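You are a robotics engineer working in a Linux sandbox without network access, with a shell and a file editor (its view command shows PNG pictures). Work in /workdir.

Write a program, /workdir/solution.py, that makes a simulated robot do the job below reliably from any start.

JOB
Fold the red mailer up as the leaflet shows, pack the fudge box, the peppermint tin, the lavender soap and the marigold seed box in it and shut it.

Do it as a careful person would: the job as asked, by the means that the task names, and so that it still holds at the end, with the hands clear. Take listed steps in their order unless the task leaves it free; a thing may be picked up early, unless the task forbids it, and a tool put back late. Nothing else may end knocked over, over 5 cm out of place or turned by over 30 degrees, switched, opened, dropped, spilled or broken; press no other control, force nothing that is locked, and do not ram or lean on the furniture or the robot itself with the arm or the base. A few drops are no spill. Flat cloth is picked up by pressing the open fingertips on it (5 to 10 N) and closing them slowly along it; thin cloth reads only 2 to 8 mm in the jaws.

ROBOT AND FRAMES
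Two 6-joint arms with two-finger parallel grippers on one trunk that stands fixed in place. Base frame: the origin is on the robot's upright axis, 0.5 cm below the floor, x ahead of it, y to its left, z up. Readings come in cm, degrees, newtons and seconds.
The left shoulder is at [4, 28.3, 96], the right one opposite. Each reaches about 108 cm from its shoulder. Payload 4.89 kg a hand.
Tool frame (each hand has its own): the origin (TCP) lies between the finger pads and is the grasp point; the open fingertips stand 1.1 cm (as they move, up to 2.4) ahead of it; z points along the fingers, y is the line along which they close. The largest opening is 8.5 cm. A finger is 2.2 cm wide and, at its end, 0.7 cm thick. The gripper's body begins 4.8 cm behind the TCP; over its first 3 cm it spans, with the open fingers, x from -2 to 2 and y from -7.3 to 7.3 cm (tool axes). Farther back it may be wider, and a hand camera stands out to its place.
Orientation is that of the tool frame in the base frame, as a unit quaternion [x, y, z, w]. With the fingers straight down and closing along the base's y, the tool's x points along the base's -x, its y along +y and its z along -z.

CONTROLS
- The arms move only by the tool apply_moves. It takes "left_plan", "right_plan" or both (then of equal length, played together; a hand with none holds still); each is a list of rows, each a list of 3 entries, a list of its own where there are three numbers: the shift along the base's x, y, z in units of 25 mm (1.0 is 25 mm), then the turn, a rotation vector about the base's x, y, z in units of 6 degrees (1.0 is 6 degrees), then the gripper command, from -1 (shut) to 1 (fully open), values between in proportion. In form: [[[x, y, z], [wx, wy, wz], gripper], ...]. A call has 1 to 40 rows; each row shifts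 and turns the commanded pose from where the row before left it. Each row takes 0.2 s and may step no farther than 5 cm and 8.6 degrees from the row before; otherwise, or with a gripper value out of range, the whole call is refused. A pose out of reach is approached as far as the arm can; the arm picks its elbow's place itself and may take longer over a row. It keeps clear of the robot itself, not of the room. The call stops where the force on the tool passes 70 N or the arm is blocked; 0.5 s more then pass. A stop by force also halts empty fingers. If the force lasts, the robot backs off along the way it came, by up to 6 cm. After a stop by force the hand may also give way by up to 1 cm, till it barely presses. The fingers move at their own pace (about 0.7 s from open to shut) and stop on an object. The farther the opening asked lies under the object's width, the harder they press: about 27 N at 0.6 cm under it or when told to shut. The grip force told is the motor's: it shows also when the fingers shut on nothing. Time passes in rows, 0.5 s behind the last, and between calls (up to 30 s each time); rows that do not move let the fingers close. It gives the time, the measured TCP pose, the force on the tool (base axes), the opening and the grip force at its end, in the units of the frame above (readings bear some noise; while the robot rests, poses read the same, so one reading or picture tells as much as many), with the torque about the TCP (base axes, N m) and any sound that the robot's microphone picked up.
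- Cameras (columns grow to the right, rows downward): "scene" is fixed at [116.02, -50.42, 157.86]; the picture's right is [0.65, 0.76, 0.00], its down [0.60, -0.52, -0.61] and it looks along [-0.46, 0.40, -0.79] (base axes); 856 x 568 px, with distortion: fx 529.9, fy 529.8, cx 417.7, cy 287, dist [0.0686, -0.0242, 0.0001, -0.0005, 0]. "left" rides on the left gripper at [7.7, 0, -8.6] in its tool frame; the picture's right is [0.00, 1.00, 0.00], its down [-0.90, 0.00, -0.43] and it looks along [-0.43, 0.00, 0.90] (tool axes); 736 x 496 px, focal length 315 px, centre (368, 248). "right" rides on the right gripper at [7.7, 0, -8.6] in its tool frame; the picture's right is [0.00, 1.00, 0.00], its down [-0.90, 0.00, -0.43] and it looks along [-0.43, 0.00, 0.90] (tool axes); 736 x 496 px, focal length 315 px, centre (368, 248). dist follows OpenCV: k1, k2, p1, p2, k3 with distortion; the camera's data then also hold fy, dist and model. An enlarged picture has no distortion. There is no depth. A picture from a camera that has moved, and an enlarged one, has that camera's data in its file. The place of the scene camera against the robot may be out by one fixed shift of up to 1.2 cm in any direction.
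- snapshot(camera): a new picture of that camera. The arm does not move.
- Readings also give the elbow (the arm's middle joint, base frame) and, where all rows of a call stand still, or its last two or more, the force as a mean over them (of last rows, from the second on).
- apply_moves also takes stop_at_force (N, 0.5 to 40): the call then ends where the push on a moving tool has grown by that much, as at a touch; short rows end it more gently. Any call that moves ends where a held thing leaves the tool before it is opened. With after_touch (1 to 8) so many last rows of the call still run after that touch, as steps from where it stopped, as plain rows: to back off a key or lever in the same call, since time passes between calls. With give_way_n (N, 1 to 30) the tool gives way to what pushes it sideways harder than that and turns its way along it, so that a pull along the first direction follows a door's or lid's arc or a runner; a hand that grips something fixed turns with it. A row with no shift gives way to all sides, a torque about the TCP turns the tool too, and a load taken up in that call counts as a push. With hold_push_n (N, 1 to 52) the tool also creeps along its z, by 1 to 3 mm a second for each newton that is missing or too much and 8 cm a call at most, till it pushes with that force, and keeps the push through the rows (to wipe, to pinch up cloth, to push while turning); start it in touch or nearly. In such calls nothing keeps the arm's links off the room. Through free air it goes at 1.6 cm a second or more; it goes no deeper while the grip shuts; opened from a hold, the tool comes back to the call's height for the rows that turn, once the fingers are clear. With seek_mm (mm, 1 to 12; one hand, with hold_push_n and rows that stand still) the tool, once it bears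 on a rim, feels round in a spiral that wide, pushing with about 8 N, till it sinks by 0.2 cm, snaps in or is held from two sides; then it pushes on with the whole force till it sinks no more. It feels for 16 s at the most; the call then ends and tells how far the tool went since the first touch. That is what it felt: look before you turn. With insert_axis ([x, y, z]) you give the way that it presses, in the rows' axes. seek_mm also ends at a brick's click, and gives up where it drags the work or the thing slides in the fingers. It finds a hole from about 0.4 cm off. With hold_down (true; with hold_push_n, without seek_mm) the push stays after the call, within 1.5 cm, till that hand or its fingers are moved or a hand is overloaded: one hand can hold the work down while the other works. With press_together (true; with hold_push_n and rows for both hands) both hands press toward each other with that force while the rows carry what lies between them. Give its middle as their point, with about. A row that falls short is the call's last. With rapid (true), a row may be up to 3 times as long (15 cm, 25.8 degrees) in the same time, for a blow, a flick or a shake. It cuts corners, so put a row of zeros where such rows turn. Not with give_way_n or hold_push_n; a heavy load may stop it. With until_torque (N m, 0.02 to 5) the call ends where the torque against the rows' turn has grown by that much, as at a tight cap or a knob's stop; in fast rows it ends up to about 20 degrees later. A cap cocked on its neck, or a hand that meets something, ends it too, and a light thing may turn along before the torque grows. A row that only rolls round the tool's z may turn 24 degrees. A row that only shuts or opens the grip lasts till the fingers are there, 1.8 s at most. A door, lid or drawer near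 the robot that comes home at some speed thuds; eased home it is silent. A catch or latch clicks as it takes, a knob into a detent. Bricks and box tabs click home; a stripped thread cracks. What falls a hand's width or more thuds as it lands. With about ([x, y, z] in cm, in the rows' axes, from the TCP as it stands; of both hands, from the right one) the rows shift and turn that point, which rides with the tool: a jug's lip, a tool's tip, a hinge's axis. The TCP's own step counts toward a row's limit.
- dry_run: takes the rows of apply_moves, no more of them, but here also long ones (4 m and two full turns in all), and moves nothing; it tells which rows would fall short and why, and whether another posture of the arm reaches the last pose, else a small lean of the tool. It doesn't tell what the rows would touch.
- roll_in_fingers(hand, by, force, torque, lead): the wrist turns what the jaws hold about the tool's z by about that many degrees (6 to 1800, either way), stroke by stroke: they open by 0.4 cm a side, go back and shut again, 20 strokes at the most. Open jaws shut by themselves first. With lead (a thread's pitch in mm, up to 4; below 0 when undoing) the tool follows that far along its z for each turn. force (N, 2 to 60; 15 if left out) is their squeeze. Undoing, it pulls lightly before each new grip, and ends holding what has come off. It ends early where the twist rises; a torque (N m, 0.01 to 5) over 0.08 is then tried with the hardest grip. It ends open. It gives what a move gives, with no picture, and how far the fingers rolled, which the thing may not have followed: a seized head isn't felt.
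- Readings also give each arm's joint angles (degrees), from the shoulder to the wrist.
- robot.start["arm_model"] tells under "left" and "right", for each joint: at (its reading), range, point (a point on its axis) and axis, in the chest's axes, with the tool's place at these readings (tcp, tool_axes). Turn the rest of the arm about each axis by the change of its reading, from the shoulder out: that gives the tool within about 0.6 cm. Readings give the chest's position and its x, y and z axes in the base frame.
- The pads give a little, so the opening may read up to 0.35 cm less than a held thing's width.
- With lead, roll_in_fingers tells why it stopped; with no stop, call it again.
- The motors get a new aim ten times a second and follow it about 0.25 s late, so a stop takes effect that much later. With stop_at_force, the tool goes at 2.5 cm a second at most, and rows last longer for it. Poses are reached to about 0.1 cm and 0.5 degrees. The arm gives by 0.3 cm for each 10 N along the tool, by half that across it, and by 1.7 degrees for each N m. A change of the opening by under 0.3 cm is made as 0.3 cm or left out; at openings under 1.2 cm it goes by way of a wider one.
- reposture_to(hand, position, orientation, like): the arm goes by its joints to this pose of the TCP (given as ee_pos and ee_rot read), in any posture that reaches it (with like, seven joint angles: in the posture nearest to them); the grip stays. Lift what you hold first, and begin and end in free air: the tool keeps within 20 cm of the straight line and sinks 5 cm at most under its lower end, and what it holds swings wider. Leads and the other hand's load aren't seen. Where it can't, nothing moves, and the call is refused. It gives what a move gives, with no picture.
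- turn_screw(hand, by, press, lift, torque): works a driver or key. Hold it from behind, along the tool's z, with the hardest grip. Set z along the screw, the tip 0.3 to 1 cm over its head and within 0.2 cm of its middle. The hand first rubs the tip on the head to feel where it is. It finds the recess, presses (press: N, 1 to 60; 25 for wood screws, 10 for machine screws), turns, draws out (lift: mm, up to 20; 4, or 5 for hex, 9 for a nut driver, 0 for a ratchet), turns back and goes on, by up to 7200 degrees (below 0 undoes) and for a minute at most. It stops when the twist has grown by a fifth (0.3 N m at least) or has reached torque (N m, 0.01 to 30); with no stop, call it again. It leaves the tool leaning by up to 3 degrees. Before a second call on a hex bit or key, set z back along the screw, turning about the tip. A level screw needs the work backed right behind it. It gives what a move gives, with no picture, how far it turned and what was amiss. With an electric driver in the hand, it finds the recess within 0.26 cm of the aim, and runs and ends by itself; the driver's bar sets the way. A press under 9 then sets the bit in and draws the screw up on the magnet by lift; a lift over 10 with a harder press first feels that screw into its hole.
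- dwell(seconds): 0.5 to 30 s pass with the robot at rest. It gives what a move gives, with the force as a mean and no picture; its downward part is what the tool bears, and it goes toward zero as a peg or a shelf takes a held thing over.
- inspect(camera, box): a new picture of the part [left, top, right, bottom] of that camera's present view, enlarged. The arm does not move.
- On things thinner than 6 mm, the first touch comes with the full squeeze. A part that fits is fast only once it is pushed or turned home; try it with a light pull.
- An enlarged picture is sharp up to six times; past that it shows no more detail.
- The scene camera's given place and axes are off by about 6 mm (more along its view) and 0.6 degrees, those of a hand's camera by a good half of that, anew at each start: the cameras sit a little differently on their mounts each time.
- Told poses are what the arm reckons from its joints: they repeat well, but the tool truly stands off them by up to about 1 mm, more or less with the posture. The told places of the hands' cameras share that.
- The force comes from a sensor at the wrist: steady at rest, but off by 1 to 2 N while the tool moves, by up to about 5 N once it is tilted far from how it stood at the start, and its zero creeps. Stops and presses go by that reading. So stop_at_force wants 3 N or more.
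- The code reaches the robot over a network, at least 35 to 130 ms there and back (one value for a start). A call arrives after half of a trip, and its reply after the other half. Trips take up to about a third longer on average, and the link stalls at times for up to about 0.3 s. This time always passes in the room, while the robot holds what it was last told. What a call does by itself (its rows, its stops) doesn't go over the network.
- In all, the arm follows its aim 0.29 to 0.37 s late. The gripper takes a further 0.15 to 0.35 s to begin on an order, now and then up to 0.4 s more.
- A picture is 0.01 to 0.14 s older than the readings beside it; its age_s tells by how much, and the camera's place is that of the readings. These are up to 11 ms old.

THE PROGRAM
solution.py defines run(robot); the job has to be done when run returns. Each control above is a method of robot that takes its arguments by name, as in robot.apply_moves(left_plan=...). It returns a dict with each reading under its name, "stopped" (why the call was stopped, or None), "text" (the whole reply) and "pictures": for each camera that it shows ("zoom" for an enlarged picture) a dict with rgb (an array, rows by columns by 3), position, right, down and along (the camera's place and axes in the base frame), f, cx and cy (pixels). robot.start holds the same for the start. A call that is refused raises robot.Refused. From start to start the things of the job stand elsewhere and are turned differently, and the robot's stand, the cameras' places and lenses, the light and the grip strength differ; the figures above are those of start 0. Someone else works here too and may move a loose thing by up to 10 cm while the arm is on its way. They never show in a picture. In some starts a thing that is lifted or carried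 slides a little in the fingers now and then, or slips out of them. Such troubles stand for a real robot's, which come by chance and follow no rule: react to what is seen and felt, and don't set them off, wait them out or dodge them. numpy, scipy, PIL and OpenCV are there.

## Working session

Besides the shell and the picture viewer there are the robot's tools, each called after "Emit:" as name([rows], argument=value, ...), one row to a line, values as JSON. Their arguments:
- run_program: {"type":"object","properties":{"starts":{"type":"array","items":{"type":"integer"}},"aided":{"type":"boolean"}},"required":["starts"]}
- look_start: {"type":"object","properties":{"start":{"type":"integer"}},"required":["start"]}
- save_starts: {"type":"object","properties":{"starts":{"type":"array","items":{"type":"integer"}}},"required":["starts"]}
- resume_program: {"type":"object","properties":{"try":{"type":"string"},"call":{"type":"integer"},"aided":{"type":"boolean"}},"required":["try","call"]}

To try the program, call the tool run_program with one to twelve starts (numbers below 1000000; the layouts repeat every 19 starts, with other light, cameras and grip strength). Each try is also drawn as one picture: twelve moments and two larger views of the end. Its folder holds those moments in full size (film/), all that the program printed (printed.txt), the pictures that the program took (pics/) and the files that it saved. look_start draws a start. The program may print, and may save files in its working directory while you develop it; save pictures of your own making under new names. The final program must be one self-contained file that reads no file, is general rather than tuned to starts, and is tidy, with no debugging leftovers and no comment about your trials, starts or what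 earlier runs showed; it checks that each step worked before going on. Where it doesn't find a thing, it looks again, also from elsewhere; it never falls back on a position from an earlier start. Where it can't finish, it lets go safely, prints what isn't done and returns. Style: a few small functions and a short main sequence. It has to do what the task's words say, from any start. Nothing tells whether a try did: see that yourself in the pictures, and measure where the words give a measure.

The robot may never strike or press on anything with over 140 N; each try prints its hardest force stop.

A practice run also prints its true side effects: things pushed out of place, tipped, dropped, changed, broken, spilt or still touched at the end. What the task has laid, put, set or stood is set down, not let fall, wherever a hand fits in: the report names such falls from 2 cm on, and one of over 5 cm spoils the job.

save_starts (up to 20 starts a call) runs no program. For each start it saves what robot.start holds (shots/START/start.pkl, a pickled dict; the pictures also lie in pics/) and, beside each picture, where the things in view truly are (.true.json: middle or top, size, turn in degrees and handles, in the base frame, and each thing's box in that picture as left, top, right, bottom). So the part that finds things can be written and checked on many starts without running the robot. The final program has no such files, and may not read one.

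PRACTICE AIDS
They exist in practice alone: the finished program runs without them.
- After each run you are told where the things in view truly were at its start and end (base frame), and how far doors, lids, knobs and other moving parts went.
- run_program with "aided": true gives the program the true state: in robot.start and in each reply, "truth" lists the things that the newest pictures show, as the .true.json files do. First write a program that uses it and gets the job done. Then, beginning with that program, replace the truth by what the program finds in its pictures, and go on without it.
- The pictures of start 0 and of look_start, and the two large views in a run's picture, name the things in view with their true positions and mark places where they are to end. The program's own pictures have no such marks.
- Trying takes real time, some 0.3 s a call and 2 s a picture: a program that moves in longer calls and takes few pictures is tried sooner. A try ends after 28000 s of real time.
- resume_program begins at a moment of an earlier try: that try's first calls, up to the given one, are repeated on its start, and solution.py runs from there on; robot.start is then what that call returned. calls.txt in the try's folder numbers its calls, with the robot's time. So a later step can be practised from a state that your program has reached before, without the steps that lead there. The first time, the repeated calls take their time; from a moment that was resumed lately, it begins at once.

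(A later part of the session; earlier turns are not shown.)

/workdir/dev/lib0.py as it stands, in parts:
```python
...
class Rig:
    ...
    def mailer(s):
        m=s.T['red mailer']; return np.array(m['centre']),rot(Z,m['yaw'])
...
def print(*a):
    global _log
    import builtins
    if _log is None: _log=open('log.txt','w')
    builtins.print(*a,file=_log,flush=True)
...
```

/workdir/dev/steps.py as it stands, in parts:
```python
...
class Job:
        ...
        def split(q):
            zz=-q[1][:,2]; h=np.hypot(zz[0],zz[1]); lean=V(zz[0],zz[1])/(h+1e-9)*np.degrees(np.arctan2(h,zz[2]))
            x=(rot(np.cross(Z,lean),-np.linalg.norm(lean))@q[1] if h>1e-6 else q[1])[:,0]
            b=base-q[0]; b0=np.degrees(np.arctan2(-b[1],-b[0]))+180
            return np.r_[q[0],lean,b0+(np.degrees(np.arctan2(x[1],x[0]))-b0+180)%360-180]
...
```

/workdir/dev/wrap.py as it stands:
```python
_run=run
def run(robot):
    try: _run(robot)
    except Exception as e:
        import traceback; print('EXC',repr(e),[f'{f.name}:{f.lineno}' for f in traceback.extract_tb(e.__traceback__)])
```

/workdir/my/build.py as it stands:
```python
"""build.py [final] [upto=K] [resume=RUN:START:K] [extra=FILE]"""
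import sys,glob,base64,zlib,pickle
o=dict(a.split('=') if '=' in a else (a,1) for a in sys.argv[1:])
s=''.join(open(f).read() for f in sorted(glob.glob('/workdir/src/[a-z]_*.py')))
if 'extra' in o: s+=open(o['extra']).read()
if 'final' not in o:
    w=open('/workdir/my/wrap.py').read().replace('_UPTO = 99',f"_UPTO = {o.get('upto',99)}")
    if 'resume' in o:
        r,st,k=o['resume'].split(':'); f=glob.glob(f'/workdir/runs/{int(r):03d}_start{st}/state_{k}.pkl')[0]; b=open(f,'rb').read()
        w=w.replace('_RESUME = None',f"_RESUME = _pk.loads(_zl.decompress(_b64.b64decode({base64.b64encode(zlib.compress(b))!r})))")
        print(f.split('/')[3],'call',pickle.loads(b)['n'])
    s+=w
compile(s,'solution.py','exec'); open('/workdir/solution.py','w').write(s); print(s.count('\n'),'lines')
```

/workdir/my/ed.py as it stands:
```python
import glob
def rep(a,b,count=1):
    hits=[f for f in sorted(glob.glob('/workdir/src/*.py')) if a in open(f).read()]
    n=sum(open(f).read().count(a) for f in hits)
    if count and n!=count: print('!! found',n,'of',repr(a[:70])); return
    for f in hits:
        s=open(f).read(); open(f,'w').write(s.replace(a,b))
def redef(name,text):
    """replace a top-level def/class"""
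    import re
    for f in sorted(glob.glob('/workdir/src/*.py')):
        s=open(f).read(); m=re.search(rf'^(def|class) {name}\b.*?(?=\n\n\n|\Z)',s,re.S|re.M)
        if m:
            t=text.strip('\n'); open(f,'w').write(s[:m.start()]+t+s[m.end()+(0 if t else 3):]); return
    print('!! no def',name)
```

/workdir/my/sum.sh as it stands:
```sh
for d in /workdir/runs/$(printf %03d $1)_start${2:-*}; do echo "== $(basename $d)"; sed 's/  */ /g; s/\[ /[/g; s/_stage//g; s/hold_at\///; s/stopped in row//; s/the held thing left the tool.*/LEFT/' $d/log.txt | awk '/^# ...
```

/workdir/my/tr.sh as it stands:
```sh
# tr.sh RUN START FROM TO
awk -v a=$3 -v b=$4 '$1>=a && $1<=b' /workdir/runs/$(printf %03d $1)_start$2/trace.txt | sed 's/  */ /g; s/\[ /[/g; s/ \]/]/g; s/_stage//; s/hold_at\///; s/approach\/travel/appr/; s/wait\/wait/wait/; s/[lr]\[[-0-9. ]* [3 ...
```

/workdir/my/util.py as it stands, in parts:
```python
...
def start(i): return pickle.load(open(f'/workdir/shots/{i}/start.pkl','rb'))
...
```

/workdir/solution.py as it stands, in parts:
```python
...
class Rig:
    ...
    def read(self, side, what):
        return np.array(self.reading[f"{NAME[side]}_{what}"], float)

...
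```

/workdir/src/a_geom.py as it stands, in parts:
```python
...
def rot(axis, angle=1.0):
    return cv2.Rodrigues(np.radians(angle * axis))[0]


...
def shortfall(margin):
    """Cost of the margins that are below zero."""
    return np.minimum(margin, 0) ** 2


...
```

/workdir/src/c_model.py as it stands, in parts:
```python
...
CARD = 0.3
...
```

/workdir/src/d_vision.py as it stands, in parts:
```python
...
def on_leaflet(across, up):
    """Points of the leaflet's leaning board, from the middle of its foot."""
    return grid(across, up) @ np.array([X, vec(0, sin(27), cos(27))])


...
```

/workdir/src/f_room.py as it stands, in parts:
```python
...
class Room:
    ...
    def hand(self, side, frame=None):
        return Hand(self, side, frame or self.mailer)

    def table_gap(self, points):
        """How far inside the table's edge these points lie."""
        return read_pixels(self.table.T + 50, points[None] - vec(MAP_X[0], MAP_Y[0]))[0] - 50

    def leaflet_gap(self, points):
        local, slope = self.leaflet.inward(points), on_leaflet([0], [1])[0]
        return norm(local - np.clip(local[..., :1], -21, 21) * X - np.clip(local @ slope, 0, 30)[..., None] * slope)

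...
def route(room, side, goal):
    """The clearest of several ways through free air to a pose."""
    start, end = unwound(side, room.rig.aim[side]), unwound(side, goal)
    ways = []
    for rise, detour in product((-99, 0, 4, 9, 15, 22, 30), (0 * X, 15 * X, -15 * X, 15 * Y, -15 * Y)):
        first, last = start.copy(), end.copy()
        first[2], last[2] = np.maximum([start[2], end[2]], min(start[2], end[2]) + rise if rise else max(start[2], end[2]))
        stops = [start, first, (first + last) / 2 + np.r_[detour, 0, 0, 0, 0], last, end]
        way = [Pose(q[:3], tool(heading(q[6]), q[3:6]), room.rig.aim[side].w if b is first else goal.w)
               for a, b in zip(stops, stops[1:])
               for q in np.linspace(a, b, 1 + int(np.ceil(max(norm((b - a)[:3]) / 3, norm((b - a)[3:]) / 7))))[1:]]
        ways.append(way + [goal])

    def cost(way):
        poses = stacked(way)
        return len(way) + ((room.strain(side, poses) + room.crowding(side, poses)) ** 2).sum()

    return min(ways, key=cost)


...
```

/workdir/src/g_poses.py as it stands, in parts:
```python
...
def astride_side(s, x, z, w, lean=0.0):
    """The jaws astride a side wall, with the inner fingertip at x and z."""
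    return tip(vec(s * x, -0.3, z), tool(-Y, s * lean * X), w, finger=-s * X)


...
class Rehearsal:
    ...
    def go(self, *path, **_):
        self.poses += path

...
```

Emit:
resume_program(try="058_start25", call=349, aided=true)

```text
start 25: the program ran to its end; ended at 1338 s after 390 calls; force stops 0; side effects: none; picture: runs/068_start25/film.png
truly, at the start (base frame, cm): red mailer middle [70.0, -5.0, 75.1], turned -19.0 degrees; fudge box middle [45.5, 1.7, 75.9], turned 76.0 degrees; red mailer inside top [70.1, -4.7, 75.2], turned -19.0 degrees; peppermint tin middle [39.9, -15.2, 75.8], turned -154.0 degrees; lavender soap middle [97.3, -1.6, 76.0], turned -21.0 degrees; marigold seed box middle [94.3, 13.2, 75.9], turned 13.0 degrees; mailer leaflet middle [72.7, 34.2, 88.2], turned 4.0 degrees; red mailer left lid wing middle [65.6, 14.9, 75.1], turned to 0.0 degrees (shut 90.0, open 0.0); red mailer left back ear middle [61.9, 6.8, 75.1], turned to 0.0 degrees (shut 90.0, open 0.0); red mailer tuck flap middle [78.2, 19.3, 75.1], turned to -0.0 degrees (shut 90.0, open 0.0); red mailer lid middle [75.6, 11.5, 75.1], turned to -0.0 degrees (shut 90.0, open 0.0); red mailer left front ear middle [56.3, -9.6, 75.1], turned to -0.0 degrees (shut 90.0, open 0.0); red mailer back wall middle [72.8, 3.3, 75.1], turned to -0.0 degrees (shut 90.0, open 0.0); red mailer front wall middle [67.2, -13.4, 75.1], turned to 0.0 degrees (shut 90.0, open 0.0); red mailer left wall top middle [54.8, 0.1, 75.1], turned to 0.0 degrees (shut 90.0, open 0.0); red mailer left outer wall middle [58.1, -1.1, 75.1], turned to -0.0 degrees (shut 90.0, open 0.0)
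truly, at the end (base frame, cm): red mailer middle [55.9, -5.9, 75.1], turned -52.0 degrees; mailer leaflet middle [72.7, 34.2, 88.2], turned 4.0 degrees; black piano key middle [56.6, 59.6, 76.3], turned -84.0 degrees; note d piano key middle [53.5, 64.7, 75.7], turned -84.0 degrees
truly, parts that move: red mailer left lid wing turns from 90 (shut) to 0 (open) degrees: 0 at the start, 0 to 150.6 on the way, 88.2 at the end; red mailer left back ear turns from 90 (shut) to 0 (open) degrees: 0 at the start, -54.4 to 145.7 on the way, 89.5 at the end; red mailer tuck flap turns from 90 (shut) to 0 (open) degrees: -0 at the start, -0 to 114.3 on the way, 88.2 at the end; red mailer lid turns from 90 (shut) to 0 (open) degrees: -0 at the start, -4 to 91.4 on the way, 91.4 at the end; red mailer left front ear turns from 90 (shut) to 0 (open) degrees: -0 at the start, -61.5 to 157.9 on the way, 89.5 at the end; red mailer back wall turns from 90 (shut) to 0 (open) degrees: -0 at the start, -0 to 154.8 on the way, 91 at the end; red mailer front wall turns from 90 (shut) to 0 (open) degrees: 0 at the start, 0 to 155.9 on the way, 89.3 at the end; red mailer left wall top turns from 90 (shut) to 0 (open) degrees: 0 at the start, 0 to 98.2 on the way, 93.8 at the end
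```

```bash
cd /workdir && sh my/tr.sh 68 25 349 999 | grep -E 'roll/seat_tabs|lid/close_lid' | sed 's/ F\[[^]]*\] w0\.[23][0-9]* g[0-9]*//' | cut -c1-150; sh my/sum.sh 68
```

```text
378 roll/seat_tabs l[-4.7 -5.7 5.8] r[11.3 -0. 7.2] F[-1 -5 29] w1.78 g11 e[-3 1 1] 1 
379 roll/seat_tabs l[-4.7 -5.7 5.8] r[11.2 -0. 8.6] F[-1 -1 1] w1.44 e[-3 1 1] -0 
380 roll/seat_tabs l[-4.7 -5.7 5.8] r[11. -0. 7.2] F[-2 -6 28] w1.71 g12 e[-3 1 1] 1 riw=86 rwt=95
381 roll/seat_tabs l[-4.7 -5.7 5.8] r[11. -0. 8.6] F[-1 0 1] w1.4 e[-3 1 1] -0 
382 roll/seat_tabs l[-4.7 -5.6 5.8] r[10.9 -0.1 11.6] F[-1 -1 1] w1.4 e[-3 1 1] -0 
407 roll/seat_tabs l[-11.3 0. 7.2] F[3 1 25] w1.75 g10 r[9. -3.6 5.7] F[-1 0 3] w0.94 g31 e[0 -2 1] -0 liw=86 lwt=95
408 roll/seat_tabs l[-11.2 0. 8.6] F[2 1 -1] w1.44 r[9. -3.6 5.7] F[-1 -5 11] w0.94 g31 e[0 -2 1] -0 
409 roll/seat_tabs l[-11. 0. 7.1] F[2 0 23] w1.71 g9 r[9. -3.6 5.7] F[0 0 5] w0.94 g30 e[0 -2 1] -0 
410 roll/seat_tabs l[-11. 0. 8.6] F[2 1 0] w1.44 r[9. -3.6 5.7] F[0 0 4] w0.94 g31 e[0 -2 1] -0 
411 roll/seat_tabs l[-11. 0. 11.5] F[2 1 0] w1.44 r[9. -3.6 5.7] F[-1 -2 5] w0.94 g31 e[0 -2 1] -0 
719 lid/close_lid l[-11.2 -1.7 7.2] F[2 -1 22] w1.75 g9 r[-0. 6.7 20.4] F[0 0 0] w5.42 e[0 0 1] -0 l=2
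720 lid/close_lid l[-11.2 -1.7 7.2] F[2 0 22] w1.75 g10 r[-0. -2.6 14.2] F[0 0 1] w5.14 g1 e[0 0 1] -0 llw=89 l=51 tf=58
721 lid/close_lid l[-11.2 -1.7 7.2] F[2 0 22] w1.75 g9 r[-0. -2.9 13.4] F[0 -5 4] w3.29 g2 e[0 0 1] -0 bw=88 l=55 tf=114
722 lid/close_lid l[-11.2 -1.7 7.2] F[2 0 22] w1.75 g9 r[-0. -4.6 10.6] F[0 -3 2] w3.6 g2 e[0 0 1] -0 l=72 tf=105
723 lid/close_lid l[-11.2 -1.7 7.2] F[2 0 22] w1.75 g9 r[-0. -4.5 10.5] F[0 0 1] w3.95 e[0 0 1] -0 tf=102
724 lid/close_lid l[-11.2 -1.7 7.2] F[2 0 22] w1.75 g10 r[-0. -4.9 10.] F[-1 1 2] w4.79 g1 e[0 0 1] -0 
725 lid/close_lid l[-11.2 -1.7 7.2] F[2 0 22] w1.75 g10 r[-0.1 -5.4 9.4] F[0 3 1] w5.63 g2 e[0 0 1] -0 l=74
726 lid/close_lid l[-11.2 -1.7 7.2] F[2 0 22] w1.75 g9 r[-0. -5.8 8.8] F[0 1 2] w6.54 g1 e[0 0 1] -0 l=76
727 lid/close_lid l[-11.2 -1.7 7.2] F[2 0 22] w1.75 g10 r[-0. -6. 7.8] F[1 0 1] w6.54 e[0 0 1] -0 l=83 tf=96
728 lid/close_lid l[-11.2 -1.7 7.2] F[2 0 22] w1.75 g9 r[-0. -6. 6.7] F[1 0 2] w6.54 g1 e[0 0 1] -0 l=91 tf=88
730 lid/close_lid l[-11.2 -1.7 7.2] F[2 0 22] w1.75 g9 r[-0. -6. 8.2] F[0 -1 -1] w6.51 e[0 0 1] -0 
731 lid/close_lid l[-11.2 -1.7 7.2] F[2 0 22] w1.75 g9 r[-0.1 -6. 17.2] F[0 0 0] w6.51 e[0 0 1] -0 bw=91
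== 068_start25
#16 END 739 t=1337 bw=91 fw=89 lbe=90 lfe=90 liw=86 llw=88 low=90 lwt=94 l=91 rbe=90 rfe=90 riw=87 rlw=89 row=90 rwt=92 tf=88
```

```bash
cd /workdir && sed -n 45,90p src/c_model.py; cat src/d_vision.py src/e_things.py
```

```text
def along_outline(outline, step):
    """Points along a closed outline, and its direction at each."""
    points, directions = [], []
    for a, b in zip(outline, np.roll(outline, -1, 0)):
        count = int(norm(b - a) / step) + 1
        points += [a + (b - a) * (k + 0.5) / count for k in range(count)]
        directions += [(b - a) / norm(b - a)] * count
    return np.array(points), np.array(directions)


class Mailer(Frame):
    """Where the mailer is, and how far each of its creases is folded."""

    def __init__(self, origin, yaw, angles=()):
        super().__init__(origin, yaw)
        self.angles = dict(angles)

    def panels(self, changes=None):
        """Each panel's outline and normal in the base frame."""
        angles = {**self.angles, **(changes or {})}
        placed, panels = {None: (self.axes, self.origin)}, {}
        for name, (parent, crease, axis, outline) in PANELS.items():
            (R, shift), fold = placed[parent], rot(axis, angles.get(name, 0))
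            R, shift = placed[name] = R @ fold, shift + R @ (crease - fold @ crease)
            panels[name] = outline @ R.T + shift, R[:, 2]
        return panels

    def cloud(self):
        """Points spread over all the panels."""
        points = []
        for outline, _ in self.panels().values():
            middle = outline.mean(0)
            points += [along_outline(middle + (outline - middle) * part, 1.2)[0] for part in (1, 0.7, 0.4, 0.1)]
        return np.vstack(points)


FLAT_BLANK = Mailer(vec(0, 0), 0).cloud()


# ---------------------------------------------------------------- pictures

class View:
    """A white-balanced picture with its camera; `error` is that camera's mounting error."""

    def __init__(self, camera, picture, error, hands):
        self.camera, self.picture, self.error = camera, picture, error
        rgb = cv2.GaussianBlur(np.asarray(picture["rgb"], np.float32), (0, 0), 0.7)
        pale = rgb[rgb.min(2) >= 0.72 * rgb.max(2)]
        white = np.median(pale[pale[:, 1] >= np.percentile(pale[:, 1], 60)], 0) + 1
        self.rgb = rgb = (rgb / white).astype(np.float32)
        red, green, blue = rgb.transpose(2, 0, 1)
        hue, _, self.value = cv2.split(cv2.cvtColor(rgb, cv2.COLOR_RGB2HSV))
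        self.hue = (hue + 50) % 360 - 50
        self.saturation = np.ptp(rgb, axis=2) / (self.value + 0.05)
        self.redness = red - green - abs(green - blue)
        self.red_share = self.redness / (red + 0.05)
        position, axes = self.place()
        rows, columns = np.mgrid[2:len(red):4, 2:len(red.T):4]
        rays = np.dstack([columns - picture["cx"], rows - picture["cy"], 0 * rows + picture["f"]]) @ axes
        robot = np.any([hides(side, pose, position, rays) for side, pose in hands.items()], 0)
        self.robot = cv2.resize(np.uint8(robot), red.shape[::-1]) > 0
        self.pale = (self.saturation < 0.14) & (self.value > 0.4) & ~self.robot

    def place(self, error=None):
        """The camera's position and its axes as rows."""
        error = self.error if error is None else error
        axes = np.array([self.picture[key] for key in ("right", "down", "along")])
        return self.picture["position"] + error[:3] @ axes, rot(error[3:]) @ axes

    def project(self, points, error=None):
        """Column and row of base-frame points."""
        picture, (position, axes) = self.picture, self.place(error)
        local = (points - position) @ axes.T
        x, y = (local[..., k] / np.maximum(local[..., 2], 0.5) for k in (0, 1))
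        k1, k2, p1, p2, k3 = picture.get("dist", np.zeros(5))
        r = np.minimum(x * x + y * y, 1.2)
        bulge = 1 + k1 * r + k2 * r ** 2 + k3 * r ** 3
        x, y = (x * bulge + 2 * p1 * x * y + p2 * (r + 2 * x * x), y * bulge + 2 * p2 * x * y + p1 * (r + 2 * y * y))
        return np.stack([picture["cx"] + picture["f"] * x, picture["cy"] + picture.get("fy", picture["f"]) * y], -1) - 0.5

    def on_plane(self, pixels, z):
        """The points at the height z that these pixels show."""
        (position, axes), aimed = self.place(), pixels - np.array([self.picture["cx"], self.picture["cy"]])
        for _ in range(4):
            rays = np.c_[aimed, np.full(len(aimed), self.picture["f"])] @ axes
            aimed = aimed + pixels - self.project(position + rays)
        return position + rays * (z - position[2]) / np.minimum(rays[:, 2:], -1)

    def scale(self, points):
        """Pixels per cm at these points."""
        position, axes = self.place()
        return self.picture["f"] / np.maximum((points - position) @ axes[2], 0.5)

    def sample(self, image, points):
        return read_pixels(image, self.project(points))

    def silhouette(self, shapes):
        """The pixels covered by convex shapes."""
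        mask = np.zeros(self.value.shape, np.uint8)
        for shape in shapes:
            cv2.fillConvexPoly(mask, cv2.convexHull(np.int32(self.project(shape) * 8)), 1, shift=3)
        return mask > 0


def read_pixels(image, pixels):
    return ndimage.map_coordinates(np.float32(image), [pixels[..., 1], pixels[..., 0]], order=1)


MAP_X, MAP_Y = np.arange(10, 140), np.arange(-115, 116)


def map_points(z):
    """The points of a one-centimetre map of the room in front of the robot, at one height."""
    return grid(MAP_X, MAP_Y, [z]).reshape(len(MAP_X), len(MAP_Y), 3)


def find_pattern(views, reds, others, z):
    """Match and frame of the best place on the plane z for a pattern of red and other points."""
    pad, layers, best = 35, {}, (-np.inf, None)
    for level in set(reds[:, 2]) | set(others[:, 2]):
        votes = [view.sample(np.where((view.saturation > 0.25) & (abs(view.hue) < 24), 1, -1) * (view.value > 0.15),
                             map_points(z + level)) for view in views]
        layers[level] = np.pad(np.clip(sum(votes), -1.5, 1.5), pad)
    for yaw in range(-180, 180, 4):
        match = 0
        for points, sign in ((reds, 1), (others, -1)):
            cells = np.round(points @ rot(Z, yaw).T).astype(int) + pad
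            match += sum(layers[level][i:i + len(MAP_X), j:j + len(MAP_Y)]
                         for (i, j, _), level in zip(cells, points[:, 2])) * (sign / len(points))
        if match.max() > best[0]:
            i, j = np.unravel_index(match.argmax(), match.shape)
            best = match.max(), Frame(vec(MAP_X[i], MAP_Y[j], z), yaw)
    return best


def find_blank(views, heights):
    """The flat mailer's rough place, or None."""
    points = grid(np.arange(-27, 28, 3), np.arange(-17, 34, 3), [CARD])
    gap = cKDTree(FLAT_BLANK).query(points)[0]
    finds = [find_pattern(views, points[gap < 0.9], points[(gap > 1.5) & (gap < 5)], z) for z in heights]
    match, frame = max(finds, key=lambda find: find[0])
    return Mailer(frame.origin, frame.yaw) if match > 1 else None


def follow_mailer(views, mailer):
    """The rough place of the partly folded mailer, looked for round about where it was."""
    origins = mailer.origin + grid(np.arange(-12, 13), np.arange(-12, 13), [0])
    body, finds = mailer.inward(mailer.cloud()[::6]), []
    votes = [(view, (view.red_share > 0.25) - 1.0 * view.pale) for view in views]
    for yaw in mailer.yaw + np.arange(-30, 31, 6):
        match = sum(view.sample(image, origins[:, None] + body @ rot(Z, yaw).T).mean(1) for view, image in votes)
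        finds.append((match.max(), Frame(origins[match.argmax()], yaw)))
    return max(finds, key=lambda find: find[0])[1]


def on_leaflet(across, up):
    """Points of the leaflet's leaning board, from the middle of its foot."""
    return grid(across, up) @ np.array([X, vec(0, sin(27), cos(27))])


def find_leaflet(views, z):
    """The frame of the leaflet's foot, found by its three rows of red drawings, or None."""
    columns, rows = np.array([-13.3, 0, 13.3]), np.array([4.6, 13.2, 21.6])
    drawings = on_leaflet(np.r_[columns - 1.5, columns + 1.5], np.r_[rows - 1, rows + 1])
    paper = np.vstack([on_leaflet([-20, -6.7, 6.7, 20], [*rows, 9.2, 18.2, 26]), on_leaflet(columns, [0.3, 9.2, 18.2, 29])])
    match, frame = find_pattern(views, drawings, paper, z)
    return frame if match > 1.1 else None


def find_edges(view, mailer, names, leeway):
    """Outline points of the named panels, the picture's outward normals there and the red edges seen."""
    panels, eye = mailer.panels(), view.place()[0]
    faces = {name: outline + normal * CARD / 2 * np.sign((eye - outline[0]) @ normal)
             for name, (outline, normal) in panels.items()}
    covered = view.silhouette(faces.values())
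    points, normals = [], []
    for name in names:
        spots, directions = along_outline(faces[name], 0.6)
        pixels = view.project(spots)
        outward = (view.project(spots + 0.05 * directions) - pixels)[:, ::-1] * [1, -1]
        outward *= np.sign(((pixels - view.project(faces[name].mean(0))) * outward).sum(1))[:, None]
        points.append(spots)
        normals.append(outward / (norm(outward)[:, None] + 1e-9))
    points, normals = np.vstack(points), np.vstack(normals)
    pixels, span = view.project(points), np.clip(leeway * view.scale(points), 3, 40)[:, None]
    steps = np.arange(-44, 44.1, 0.5)
    lines = pixels[:, None] + steps[:, None] * normals[:, None]
    free = ~((read_pixels(covered, lines) > 0.5) & (steps > 2) & (steps < span + 4)).any(1)
    fall = -ndimage.gaussian_filter1d(read_pixels(view.redness, lines), 1.5, order=1)
    peak, each = np.where(abs(steps) <= span, fall, -1).argmax(1), np.arange(len(points))
    before, at, after = (fall[each, peak + k] for k in (-1, 0, 1))
    between = np.clip(0.25 * (after - before) / np.maximum(2 * at - before - after, 1e-6), -0.5, 0.5)
    seen = pixels + (steps[peak] + between)[:, None] * normals
    inside, outside = seen - 2.5 * normals, seen + 3 * normals
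    keep = (free & (read_pixels(view.red_share, inside) > 0.2) & (read_pixels(view.value, outside + 3 * normals) > 0.3)
            & (read_pixels(view.redness, outside) < 0.4 * read_pixels(view.redness, inside)))
    return points[keep], normals[keep], seen[keep]


def fit_mailer(views, mailer, names, leeways=(2.5, 1.5, 0.8, 0.4), height_doubt=1e-3, calibrate=False):
    """Move the mailer, and if asked the cameras, to where its edges are seen; gives how many agree."""
    errors = {view.camera: view.error for view in views if calibrate}
    doubts = np.array([[0.8] * 3 + [0.5] * 3 if camera == "scene" else [0.3] * 6 for camera in errors]).ravel()

    def misfit(values):
        moved = Frame(mailer.origin + values[:3], mailer.yaw + values[3])
        tried = dict(zip(errors, values[4:].reshape(-1, 6)))
        gaps = [((view.project(moved.outward(mailer.inward(points)), tried.get(view.camera)) - seen) * normals).sum(1)
                / (1 + 0.08 * view.scale(points)) for view, (points, normals, seen) in zip(views, edges)]
        return np.concatenate([*gaps, values[:4] / [leeway / 3, leeway / 3, height_doubt, 10], values[4:] / doubts])

    for leeway in leeways:
        edges = [find_edges(view, mailer, names, leeway) for view in views]
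        count = sum(len(points) for points, _, _ in edges)
        values, weights = np.concatenate([np.zeros(4), *errors.values()]), np.ones(count + 4 + len(doubts))
        for _ in range(4):
            values = least_squares(lambda v: misfit(v) * weights, values, method="lm", max_nfev=100).x
            gaps = misfit(values)[:count]
            weights[:count] = (1 + gaps ** 2) ** -0.5
        mailer.origin, mailer.yaw = mailer.origin + values[:3], mailer.yaw + values[3]
        for error, found in zip(errors.values(), values[4:].reshape(-1, 6)):
            error[:] = found
    return (abs(gaps) < 1).sum()


def fold_angle(views, mailer, name, leaflet):
    """Of the angles at which the mailer's outline fits the red in the pictures, the one closest to the expected."""
    angles = np.arange(-60 if "ear" in name[0] else 0, 115, 3)
    match = np.zeros(len(angles))
    for view in views:
        shapes = [view.silhouette(outline for outline, _ in mailer.panels({name: angle}).values()) for angle in angles]
        shown = np.any(shapes, 0) & (view.red_share > 0.2) & (view.value > 0.1)
        if shown.sum() > 100:
            red = shown & (view.red_share > 0.55 * np.median(view.red_share[shown]))
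            votes = np.where(red, 1, -1 * ((view.value > 0.25) & ~view.robot))
            votes[view.silhouette([leaflet.outward(on_leaflet([-22, 22], [0, 31]))])] = 0
            pixel_area = max(view.scale(mailer.panels()[name][0].mean(0)), 1) ** -2
            match += [votes[shape].sum() * pixel_area for shape in shapes]
    likely = angles[match >= match.max() - 3]
    return likely[abs(likely - mailer.angles[name]).argmin()]


def map_table(views, mailer, leaflet):
    """For each point of the map, how far inside the table's edge it lies."""
    points, votes = map_points(mailer.origin[2]), 0
    for view in views:
        coloured = (view.saturation > 0.2) & (view.red_share < 0.25) & ~view.robot
        votes += view.sample(view.pale - 2.0 * coloured, points) * (1 if view.camera == "scene" else 0.3)
    near = (leaflet.inward(points)[..., 1] < 12) & (norm(points - mailer.origin) < 62)
    seen = ndimage.binary_opening((votes > 0.5) & near, np.ones((3, 3)))
    parts, _ = ndimage.label(seen)
    beside = cKDTree(mailer.cloud()).query(points)[0] < 4
    touching = [part for part in np.unique(parts[beside]) if part and (parts == part).sum() > 150]
    if not touching:
        raise Trouble("the table was not found")
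    top = np.zeros(seen.shape, np.uint8)
    cv2.fillConvexPoly(top, cv2.convexHull(np.int32(np.argwhere(np.isin(parts, touching))[:, ::-1])), 1)
    return ndimage.distance_transform_edt(top) - ndimage.distance_transform_edt(1 - top) + 0.5 - top


# Range of hues, usual hue and brightness against the table.
GOODS = {"fudge box": (8, 44, 25, 0.55), "peppermint tin": (125, 190, 158, 0.7),
         "lavender soap": (232, 290, 259, 0.85), "marigold seed box": (28, 68, 46, 0.95)}
CARTONS = ("fudge box", "marigold seed box")


class Good(Frame):
    """One of the things to pack: a block with its length along x."""

    def __init__(self, name, origin, yaw=0.0, size=(6.5, 4.1, 1.9)):
        super().__init__(origin, yaw)
        self.name, self.size = name, np.array(size)

    def corners(self):
        return self.outward(grid([-0.5, 0.5], [-0.5, 0.5], [0, 1]) * self.size)

    def cloud(self):
        return self.outward(grid(np.linspace(-0.5, 0.5, 7), np.linspace(-0.5, 0.5, 5), [0.5, 1]) * self.size)


def plain_areas(view, colour, z):
    """The pixels of a colour that belong to large even surfaces, such as the floor."""
    shades = np.log(view.rgb + 0.1)
    slope = norm(np.dstack([ndimage.gaussian_gradient_magnitude(shades[..., k], 1.0) for k in range(3)]))
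    parts, _ = ndimage.label(ndimage.binary_opening(colour & (slope < max(0.02, 2.5 * np.median(slope)))))
    largest_good = 60 * (view.picture["f"] / (view.place()[0][2] - z)) ** 2
    return ndimage.binary_dilation((np.bincount(parts.ravel()) > largest_good)[parts] & (parts > 0), iterations=2)


def coloured_like(view, name):
    low, high = GOODS[name][:2]
    reds = view.red_share[(view.red_share > 0.3) & (view.value > 0.3)]
    return ((view.hue > low) & (view.hue < high) & (view.saturation > (0.22 if high < 90 else 0.14))
            & (view.value > 0.1) & (view.red_share < (0.65 * np.median(reds) if len(reds) > 500 else 0.35)))


def patches(view, name, z):
    """The solid patches of a good's colour, and for the tin also the thin rim that is left where its lid glares."""
    colour = coloured_like(view, name)
    colour = ndimage.binary_closing(colour & ~plain_areas(view, colour, z), iterations=3)
    for mask in [ndimage.binary_opening(colour, iterations=3)] + [colour] * (name == "peppermint tin"):
        parts, _ = ndimage.label(mask, np.ones((3, 3)))
        yield from (parts == label for label in np.flatnonzero(np.bincount(parts.ravel()) > 60)[1:])


def sightings(view, name, z):
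    """The patches of a good's colour and size in a picture, as (doubt, good, outline in pixels)."""
    hue, brightness = GOODS[name][2:]
    for patch in patches(view, name, z):
        outline = cv2.convexHull(np.int32(np.argwhere(patch)[:, ::-1]))[:, 0]
        middle, sides, turn = cv2.minAreaRect(np.float32(view.on_plane(outline, z + 1)[:, :2]))
        length, width = max(sides), min(sides)
        if 4.5 < length < 12 and 3 < width < 9:
            around = ndimage.binary_dilation(patch, iterations=10) & ~ndimage.binary_dilation(patch, iterations=4)
            shade = np.median(view.value[patch]) / np.percentile(view.value[around], 85)
            hollow = max(0, 1 - ndimage.binary_fill_holes(patch).sum() / cv2.contourArea(outline))
            doubt = norm([(length - 7.2) / 2, (width - 5) / 2, hollow * (8 if name in CARTONS else 2),
                          (np.median(view.hue[patch]) - hue) / 10, (shade - brightness) / 0.25])
            yield doubt, Good(name, vec(*middle, z), turn + 90 * (sides[0] < sides[1])), outline


def fit_good(good, view, outline):
    """The block whose silhouette best matches an outline in a picture, and how unlike a good that makes it."""
    directions = np.array([heading(angle)[:2] for angle in range(0, 360, 6)]).T

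    def block(values):
        return Good(good.name, vec(*values[:2], good.origin[2]), values[2], values[3:])

    def misfit(values):
        gaps = (view.project(block(values).corners()) @ directions).max(0) - (outline @ directions).max(0) - 0.7
        return np.r_[gaps / view.scale(good.origin), (values[3:] - good.size) * [0.15, 0.25, 0.8]]

    fit = min((least_squares(misfit, [*good.origin[:2], good.yaw + turn, *good.size], loss="soft_l1", f_scale=0.1)
               for turn in (0, 45, 90, 135)), key=lambda fit: fit.cost)
    return block(fit.x), norm([*(fit.x[3:] - [6.3, 3.9, 1.9]) / [0.9, 0.7, 0.8], fit.fun[:-3].std() / 0.2])
```

```bash
cd /workdir && cat > my/lint.py <<'EOF'
import ast,re,glob
s=open('/workdir/solution.py').read(); t=ast.parse(s)
names=[n.id for n in ast.walk(t) if isinstance(n,ast.Name) and isinstance(n.ctx,ast.Load)]+[n.attr for n in ast.walk(t) if isinstance(n,ast.Attribute) and isinstance(n.ctx,ast.Load)]
defs=[n.name for n in ast.walk(t) if isinstance(n,(ast.FunctionDef,ast.ClassDef))]+[n.id for n in ast.walk(t) if isinstance(n,ast.Name) and isinstance(n.ctx,ast.Store)]+[a.asname or a.name for n in ast.walk(t) if isinstance(n,(ast.Import,ast.ImportFrom)) for a in n.names]
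print('unused',{d for d in defs if d not in names})
import builtins
args=[a.arg for a in ast.walk(t) if isinstance(a,ast.arg)]+[n.name for n in ast.walk(t) if isinstance(n,ast.ExceptHandler)]
print('undefined',{n.id for n in ast.walk(t) if isinstance(n,ast.Name) and n.id not in defs+args+dir(builtins)})
for f in ast.walk(t):
    if isinstance(f,ast.FunctionDef):
        L={n.id for n in ast.walk(f) if isinstance(n,ast.Name) and isinstance(n.ctx,ast.Load)}
        u={n.id for n in ast.walk(f) if isinstance(n,ast.Name) and isinstance(n.ctx,ast.Store)}|{a.arg for a in f.args.args}
        if u-L-{'_','self'}: print(f.name,u-L-{'_','self'})
        if f.end_lineno-f.lineno>24: print('long',f.name,f.end_lineno-f.lineno)
for l in s.split('\n'):
    if len(l)>120: print(len(l),l)
EOF
python3 my/build.py final && python3 my/lint.py
```

```text
1833 lines
unused {'_', 'run'}
undefined set()
long solve_arm 25
long die_cut 26
long find_edges 27
long best_place 25
122         return np.stack([picture["cx"] + picture["f"] * x, picture["cy"] + picture.get("fy", picture["f"]) * y], -1) - 0.5
124     paper = np.vstack([on_leaflet([-20, -6.7, 6.7, 20], [*rows, 9.2, 18.2, 26]), on_leaflet(columns, [0.3, 9.2, 18.2, 29])])
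124             gaps = np.minimum(tree.query(centres, distance_upper_bound=9)[0], centres[..., 2] - self.mailer.origin[2] + 1.5)
123         first[2], last[2] = np.maximum([start[2], end[2]], min(start[2], end[2]) + rise if rise else max(start[2], end[2]))
121         return self.hinge + CARD / 2 * Z + rot(np.cross(self.outward, Z), angle) @ (radius * self.outward - CARD / 2 * Z)
128     over = ((8.5, 11, 4.3, 15), (6.8, 9.5, 4, 20), (6.5, 8.2, 3.8, 20), (6.4, 7, 3.8, 15), (6.4, 5, 3.4, 5), (6.4, 1.5, 3.4, 0))
124     hand.go(*(astride_side(s, *at) for at in ((6.4, 0.6, 3.4), (7.5, 0.6, 2.1), (8.3, 0.85, 1.25), (9, 0.95, 0))), step=0.3)
121     cost = norm(spots - good.origin) / 8 + shortfall(room.table_gap(spots) - 7) + shortfall(room.leaflet_gap(spots) - 10)
123         plans.append((cost[:count].max(initial=0) + cost.mean() + rank / 2 + 4 * weak - 10 * count, frames[:count], nooks))
```

```bash
cd /workdir && python3 - <<'EOF'
import sys; sys.path.insert(0,'my')
from ed import *
rep('''        return np.stack([picture["cx"] + picture["f"] * x, picture["cy"] + picture.get("fy", picture["f"]) * y], -1) - 0.5''',
'''        fx, fy = picture["f"], picture.get("fy", picture["f"])
        return np.stack([picture["cx"] + fx * x, picture["cy"] + fy * y], -1) - 0.5''')
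rep('''[*rows, 9.2, 18.2, 26]), on_leaflet(columns''','''[*rows, 9.2, 18.2, 26]),
                       on_leaflet(columns''')
rep('''            gaps = np.minimum(tree.query(centres, distance_upper_bound=9)[0], centres[..., 2] - self.mailer.origin[2] + 1.5)''',
'''            heights = centres[..., 2] - self.mailer.origin[2]
            gaps = np.minimum(tree.query(centres, distance_upper_bound=9)[0], heights + 1.5)''')
rep('''    ways = []
    for rise, detour in product((-99, 0, 4, 9, 15, 22, 30), (0 * X, 15 * X, -15 * X, 15 * Y, -15 * Y)):''',
'''    ways, (low, high) = [], sorted([start[2], end[2]])
    heights = [low, high] + [low + rise for rise in (4, 9, 15, 22, 30)]
    for height, detour in product(heights, (0 * X, 15 * X, -15 * X, 15 * Y, -15 * Y)):''')
rep('''min(start[2], end[2]) + rise if rise else max(start[2], end[2]))''','''height)''')
rep('''        return self.hinge + CARD / 2 * Z + rot(np.cross(self.outward, Z), angle) @ (radius * self.outward - CARD / 2 * Z)''',
'''        fold = rot(np.cross(self.outward, Z), angle)
        return self.hinge + CARD / 2 * Z + fold @ (radius * self.outward - CARD / 2 * Z)''')
rep('''(6.5, 8.2, 3.8, 20), (6.4, 7, 3.8, 15), (6.4, 5''','''(6.5, 8.2, 3.8, 20),
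            (6.4, 7, 3.8, 15), (6.4, 5''')
rep('''    hand.go(*(astride_side(s, *at) for at in ((6.4, 0.6, 3.4), (7.5, 0.6, 2.1), (8.3, 0.85, 1.25), (9, 0.95, 0))), step=0.3)''',
'''    together = ((6.4, 0.6, 3.4), (7.5, 0.6, 2.1), (8.3, 0.85, 1.25), (9, 0.95, 0))
    hand.go(*(astride_side(s, *at) for at in together), step=0.3)''')
rep(''' + shortfall(room.table_gap(spots) - 7) + shortfall(room.leaflet_gap(spots) - 10)''','''
    cost += shortfall(room.table_gap(spots) - 7) + shortfall(room.leaflet_gap(spots) - 10)''')
rep('''        plans.append((cost[:count].max(initial=0) + cost.mean() + rank / 2 + 4 * weak - 10 * count, frames[:count], nooks))''',
'''        total = cost[:count].max(initial=0) + cost.mean() + rank / 2 + 4 * weak - 10 * count
        plans.append((total, frames[:count], nooks))''')
rep('''# Range of hues, usual hue''','''# ---------------------------------------------------------------- the goods in pictures

# Range of hues, usual hue''')
EOF
python3 my/build.py final && python3 my/lint.py && python3 my/build.py; python3 -c "print([(s,s%19) for s in (100,101,102,103,104,105,106,107,108,109,110,111,112,113,114,115,116,117,118)])"
```

```text
1844 lines
unused {'run', '_'}
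undefined set()
long solve_arm 25
long die_cut 26
long find_edges 27
long best_place 25
1943 lines
[(100, 5), (101, 6), (102, 7), (103, 8), (104, 9), (105, 10), (106, 11), (107, 12), (108, 13), (109, 14), (110, 15), (111, 16), (112, 17), (113, 18), (114, 0), (115, 1), (116, 2), (117, 3), (118, 4)]
```

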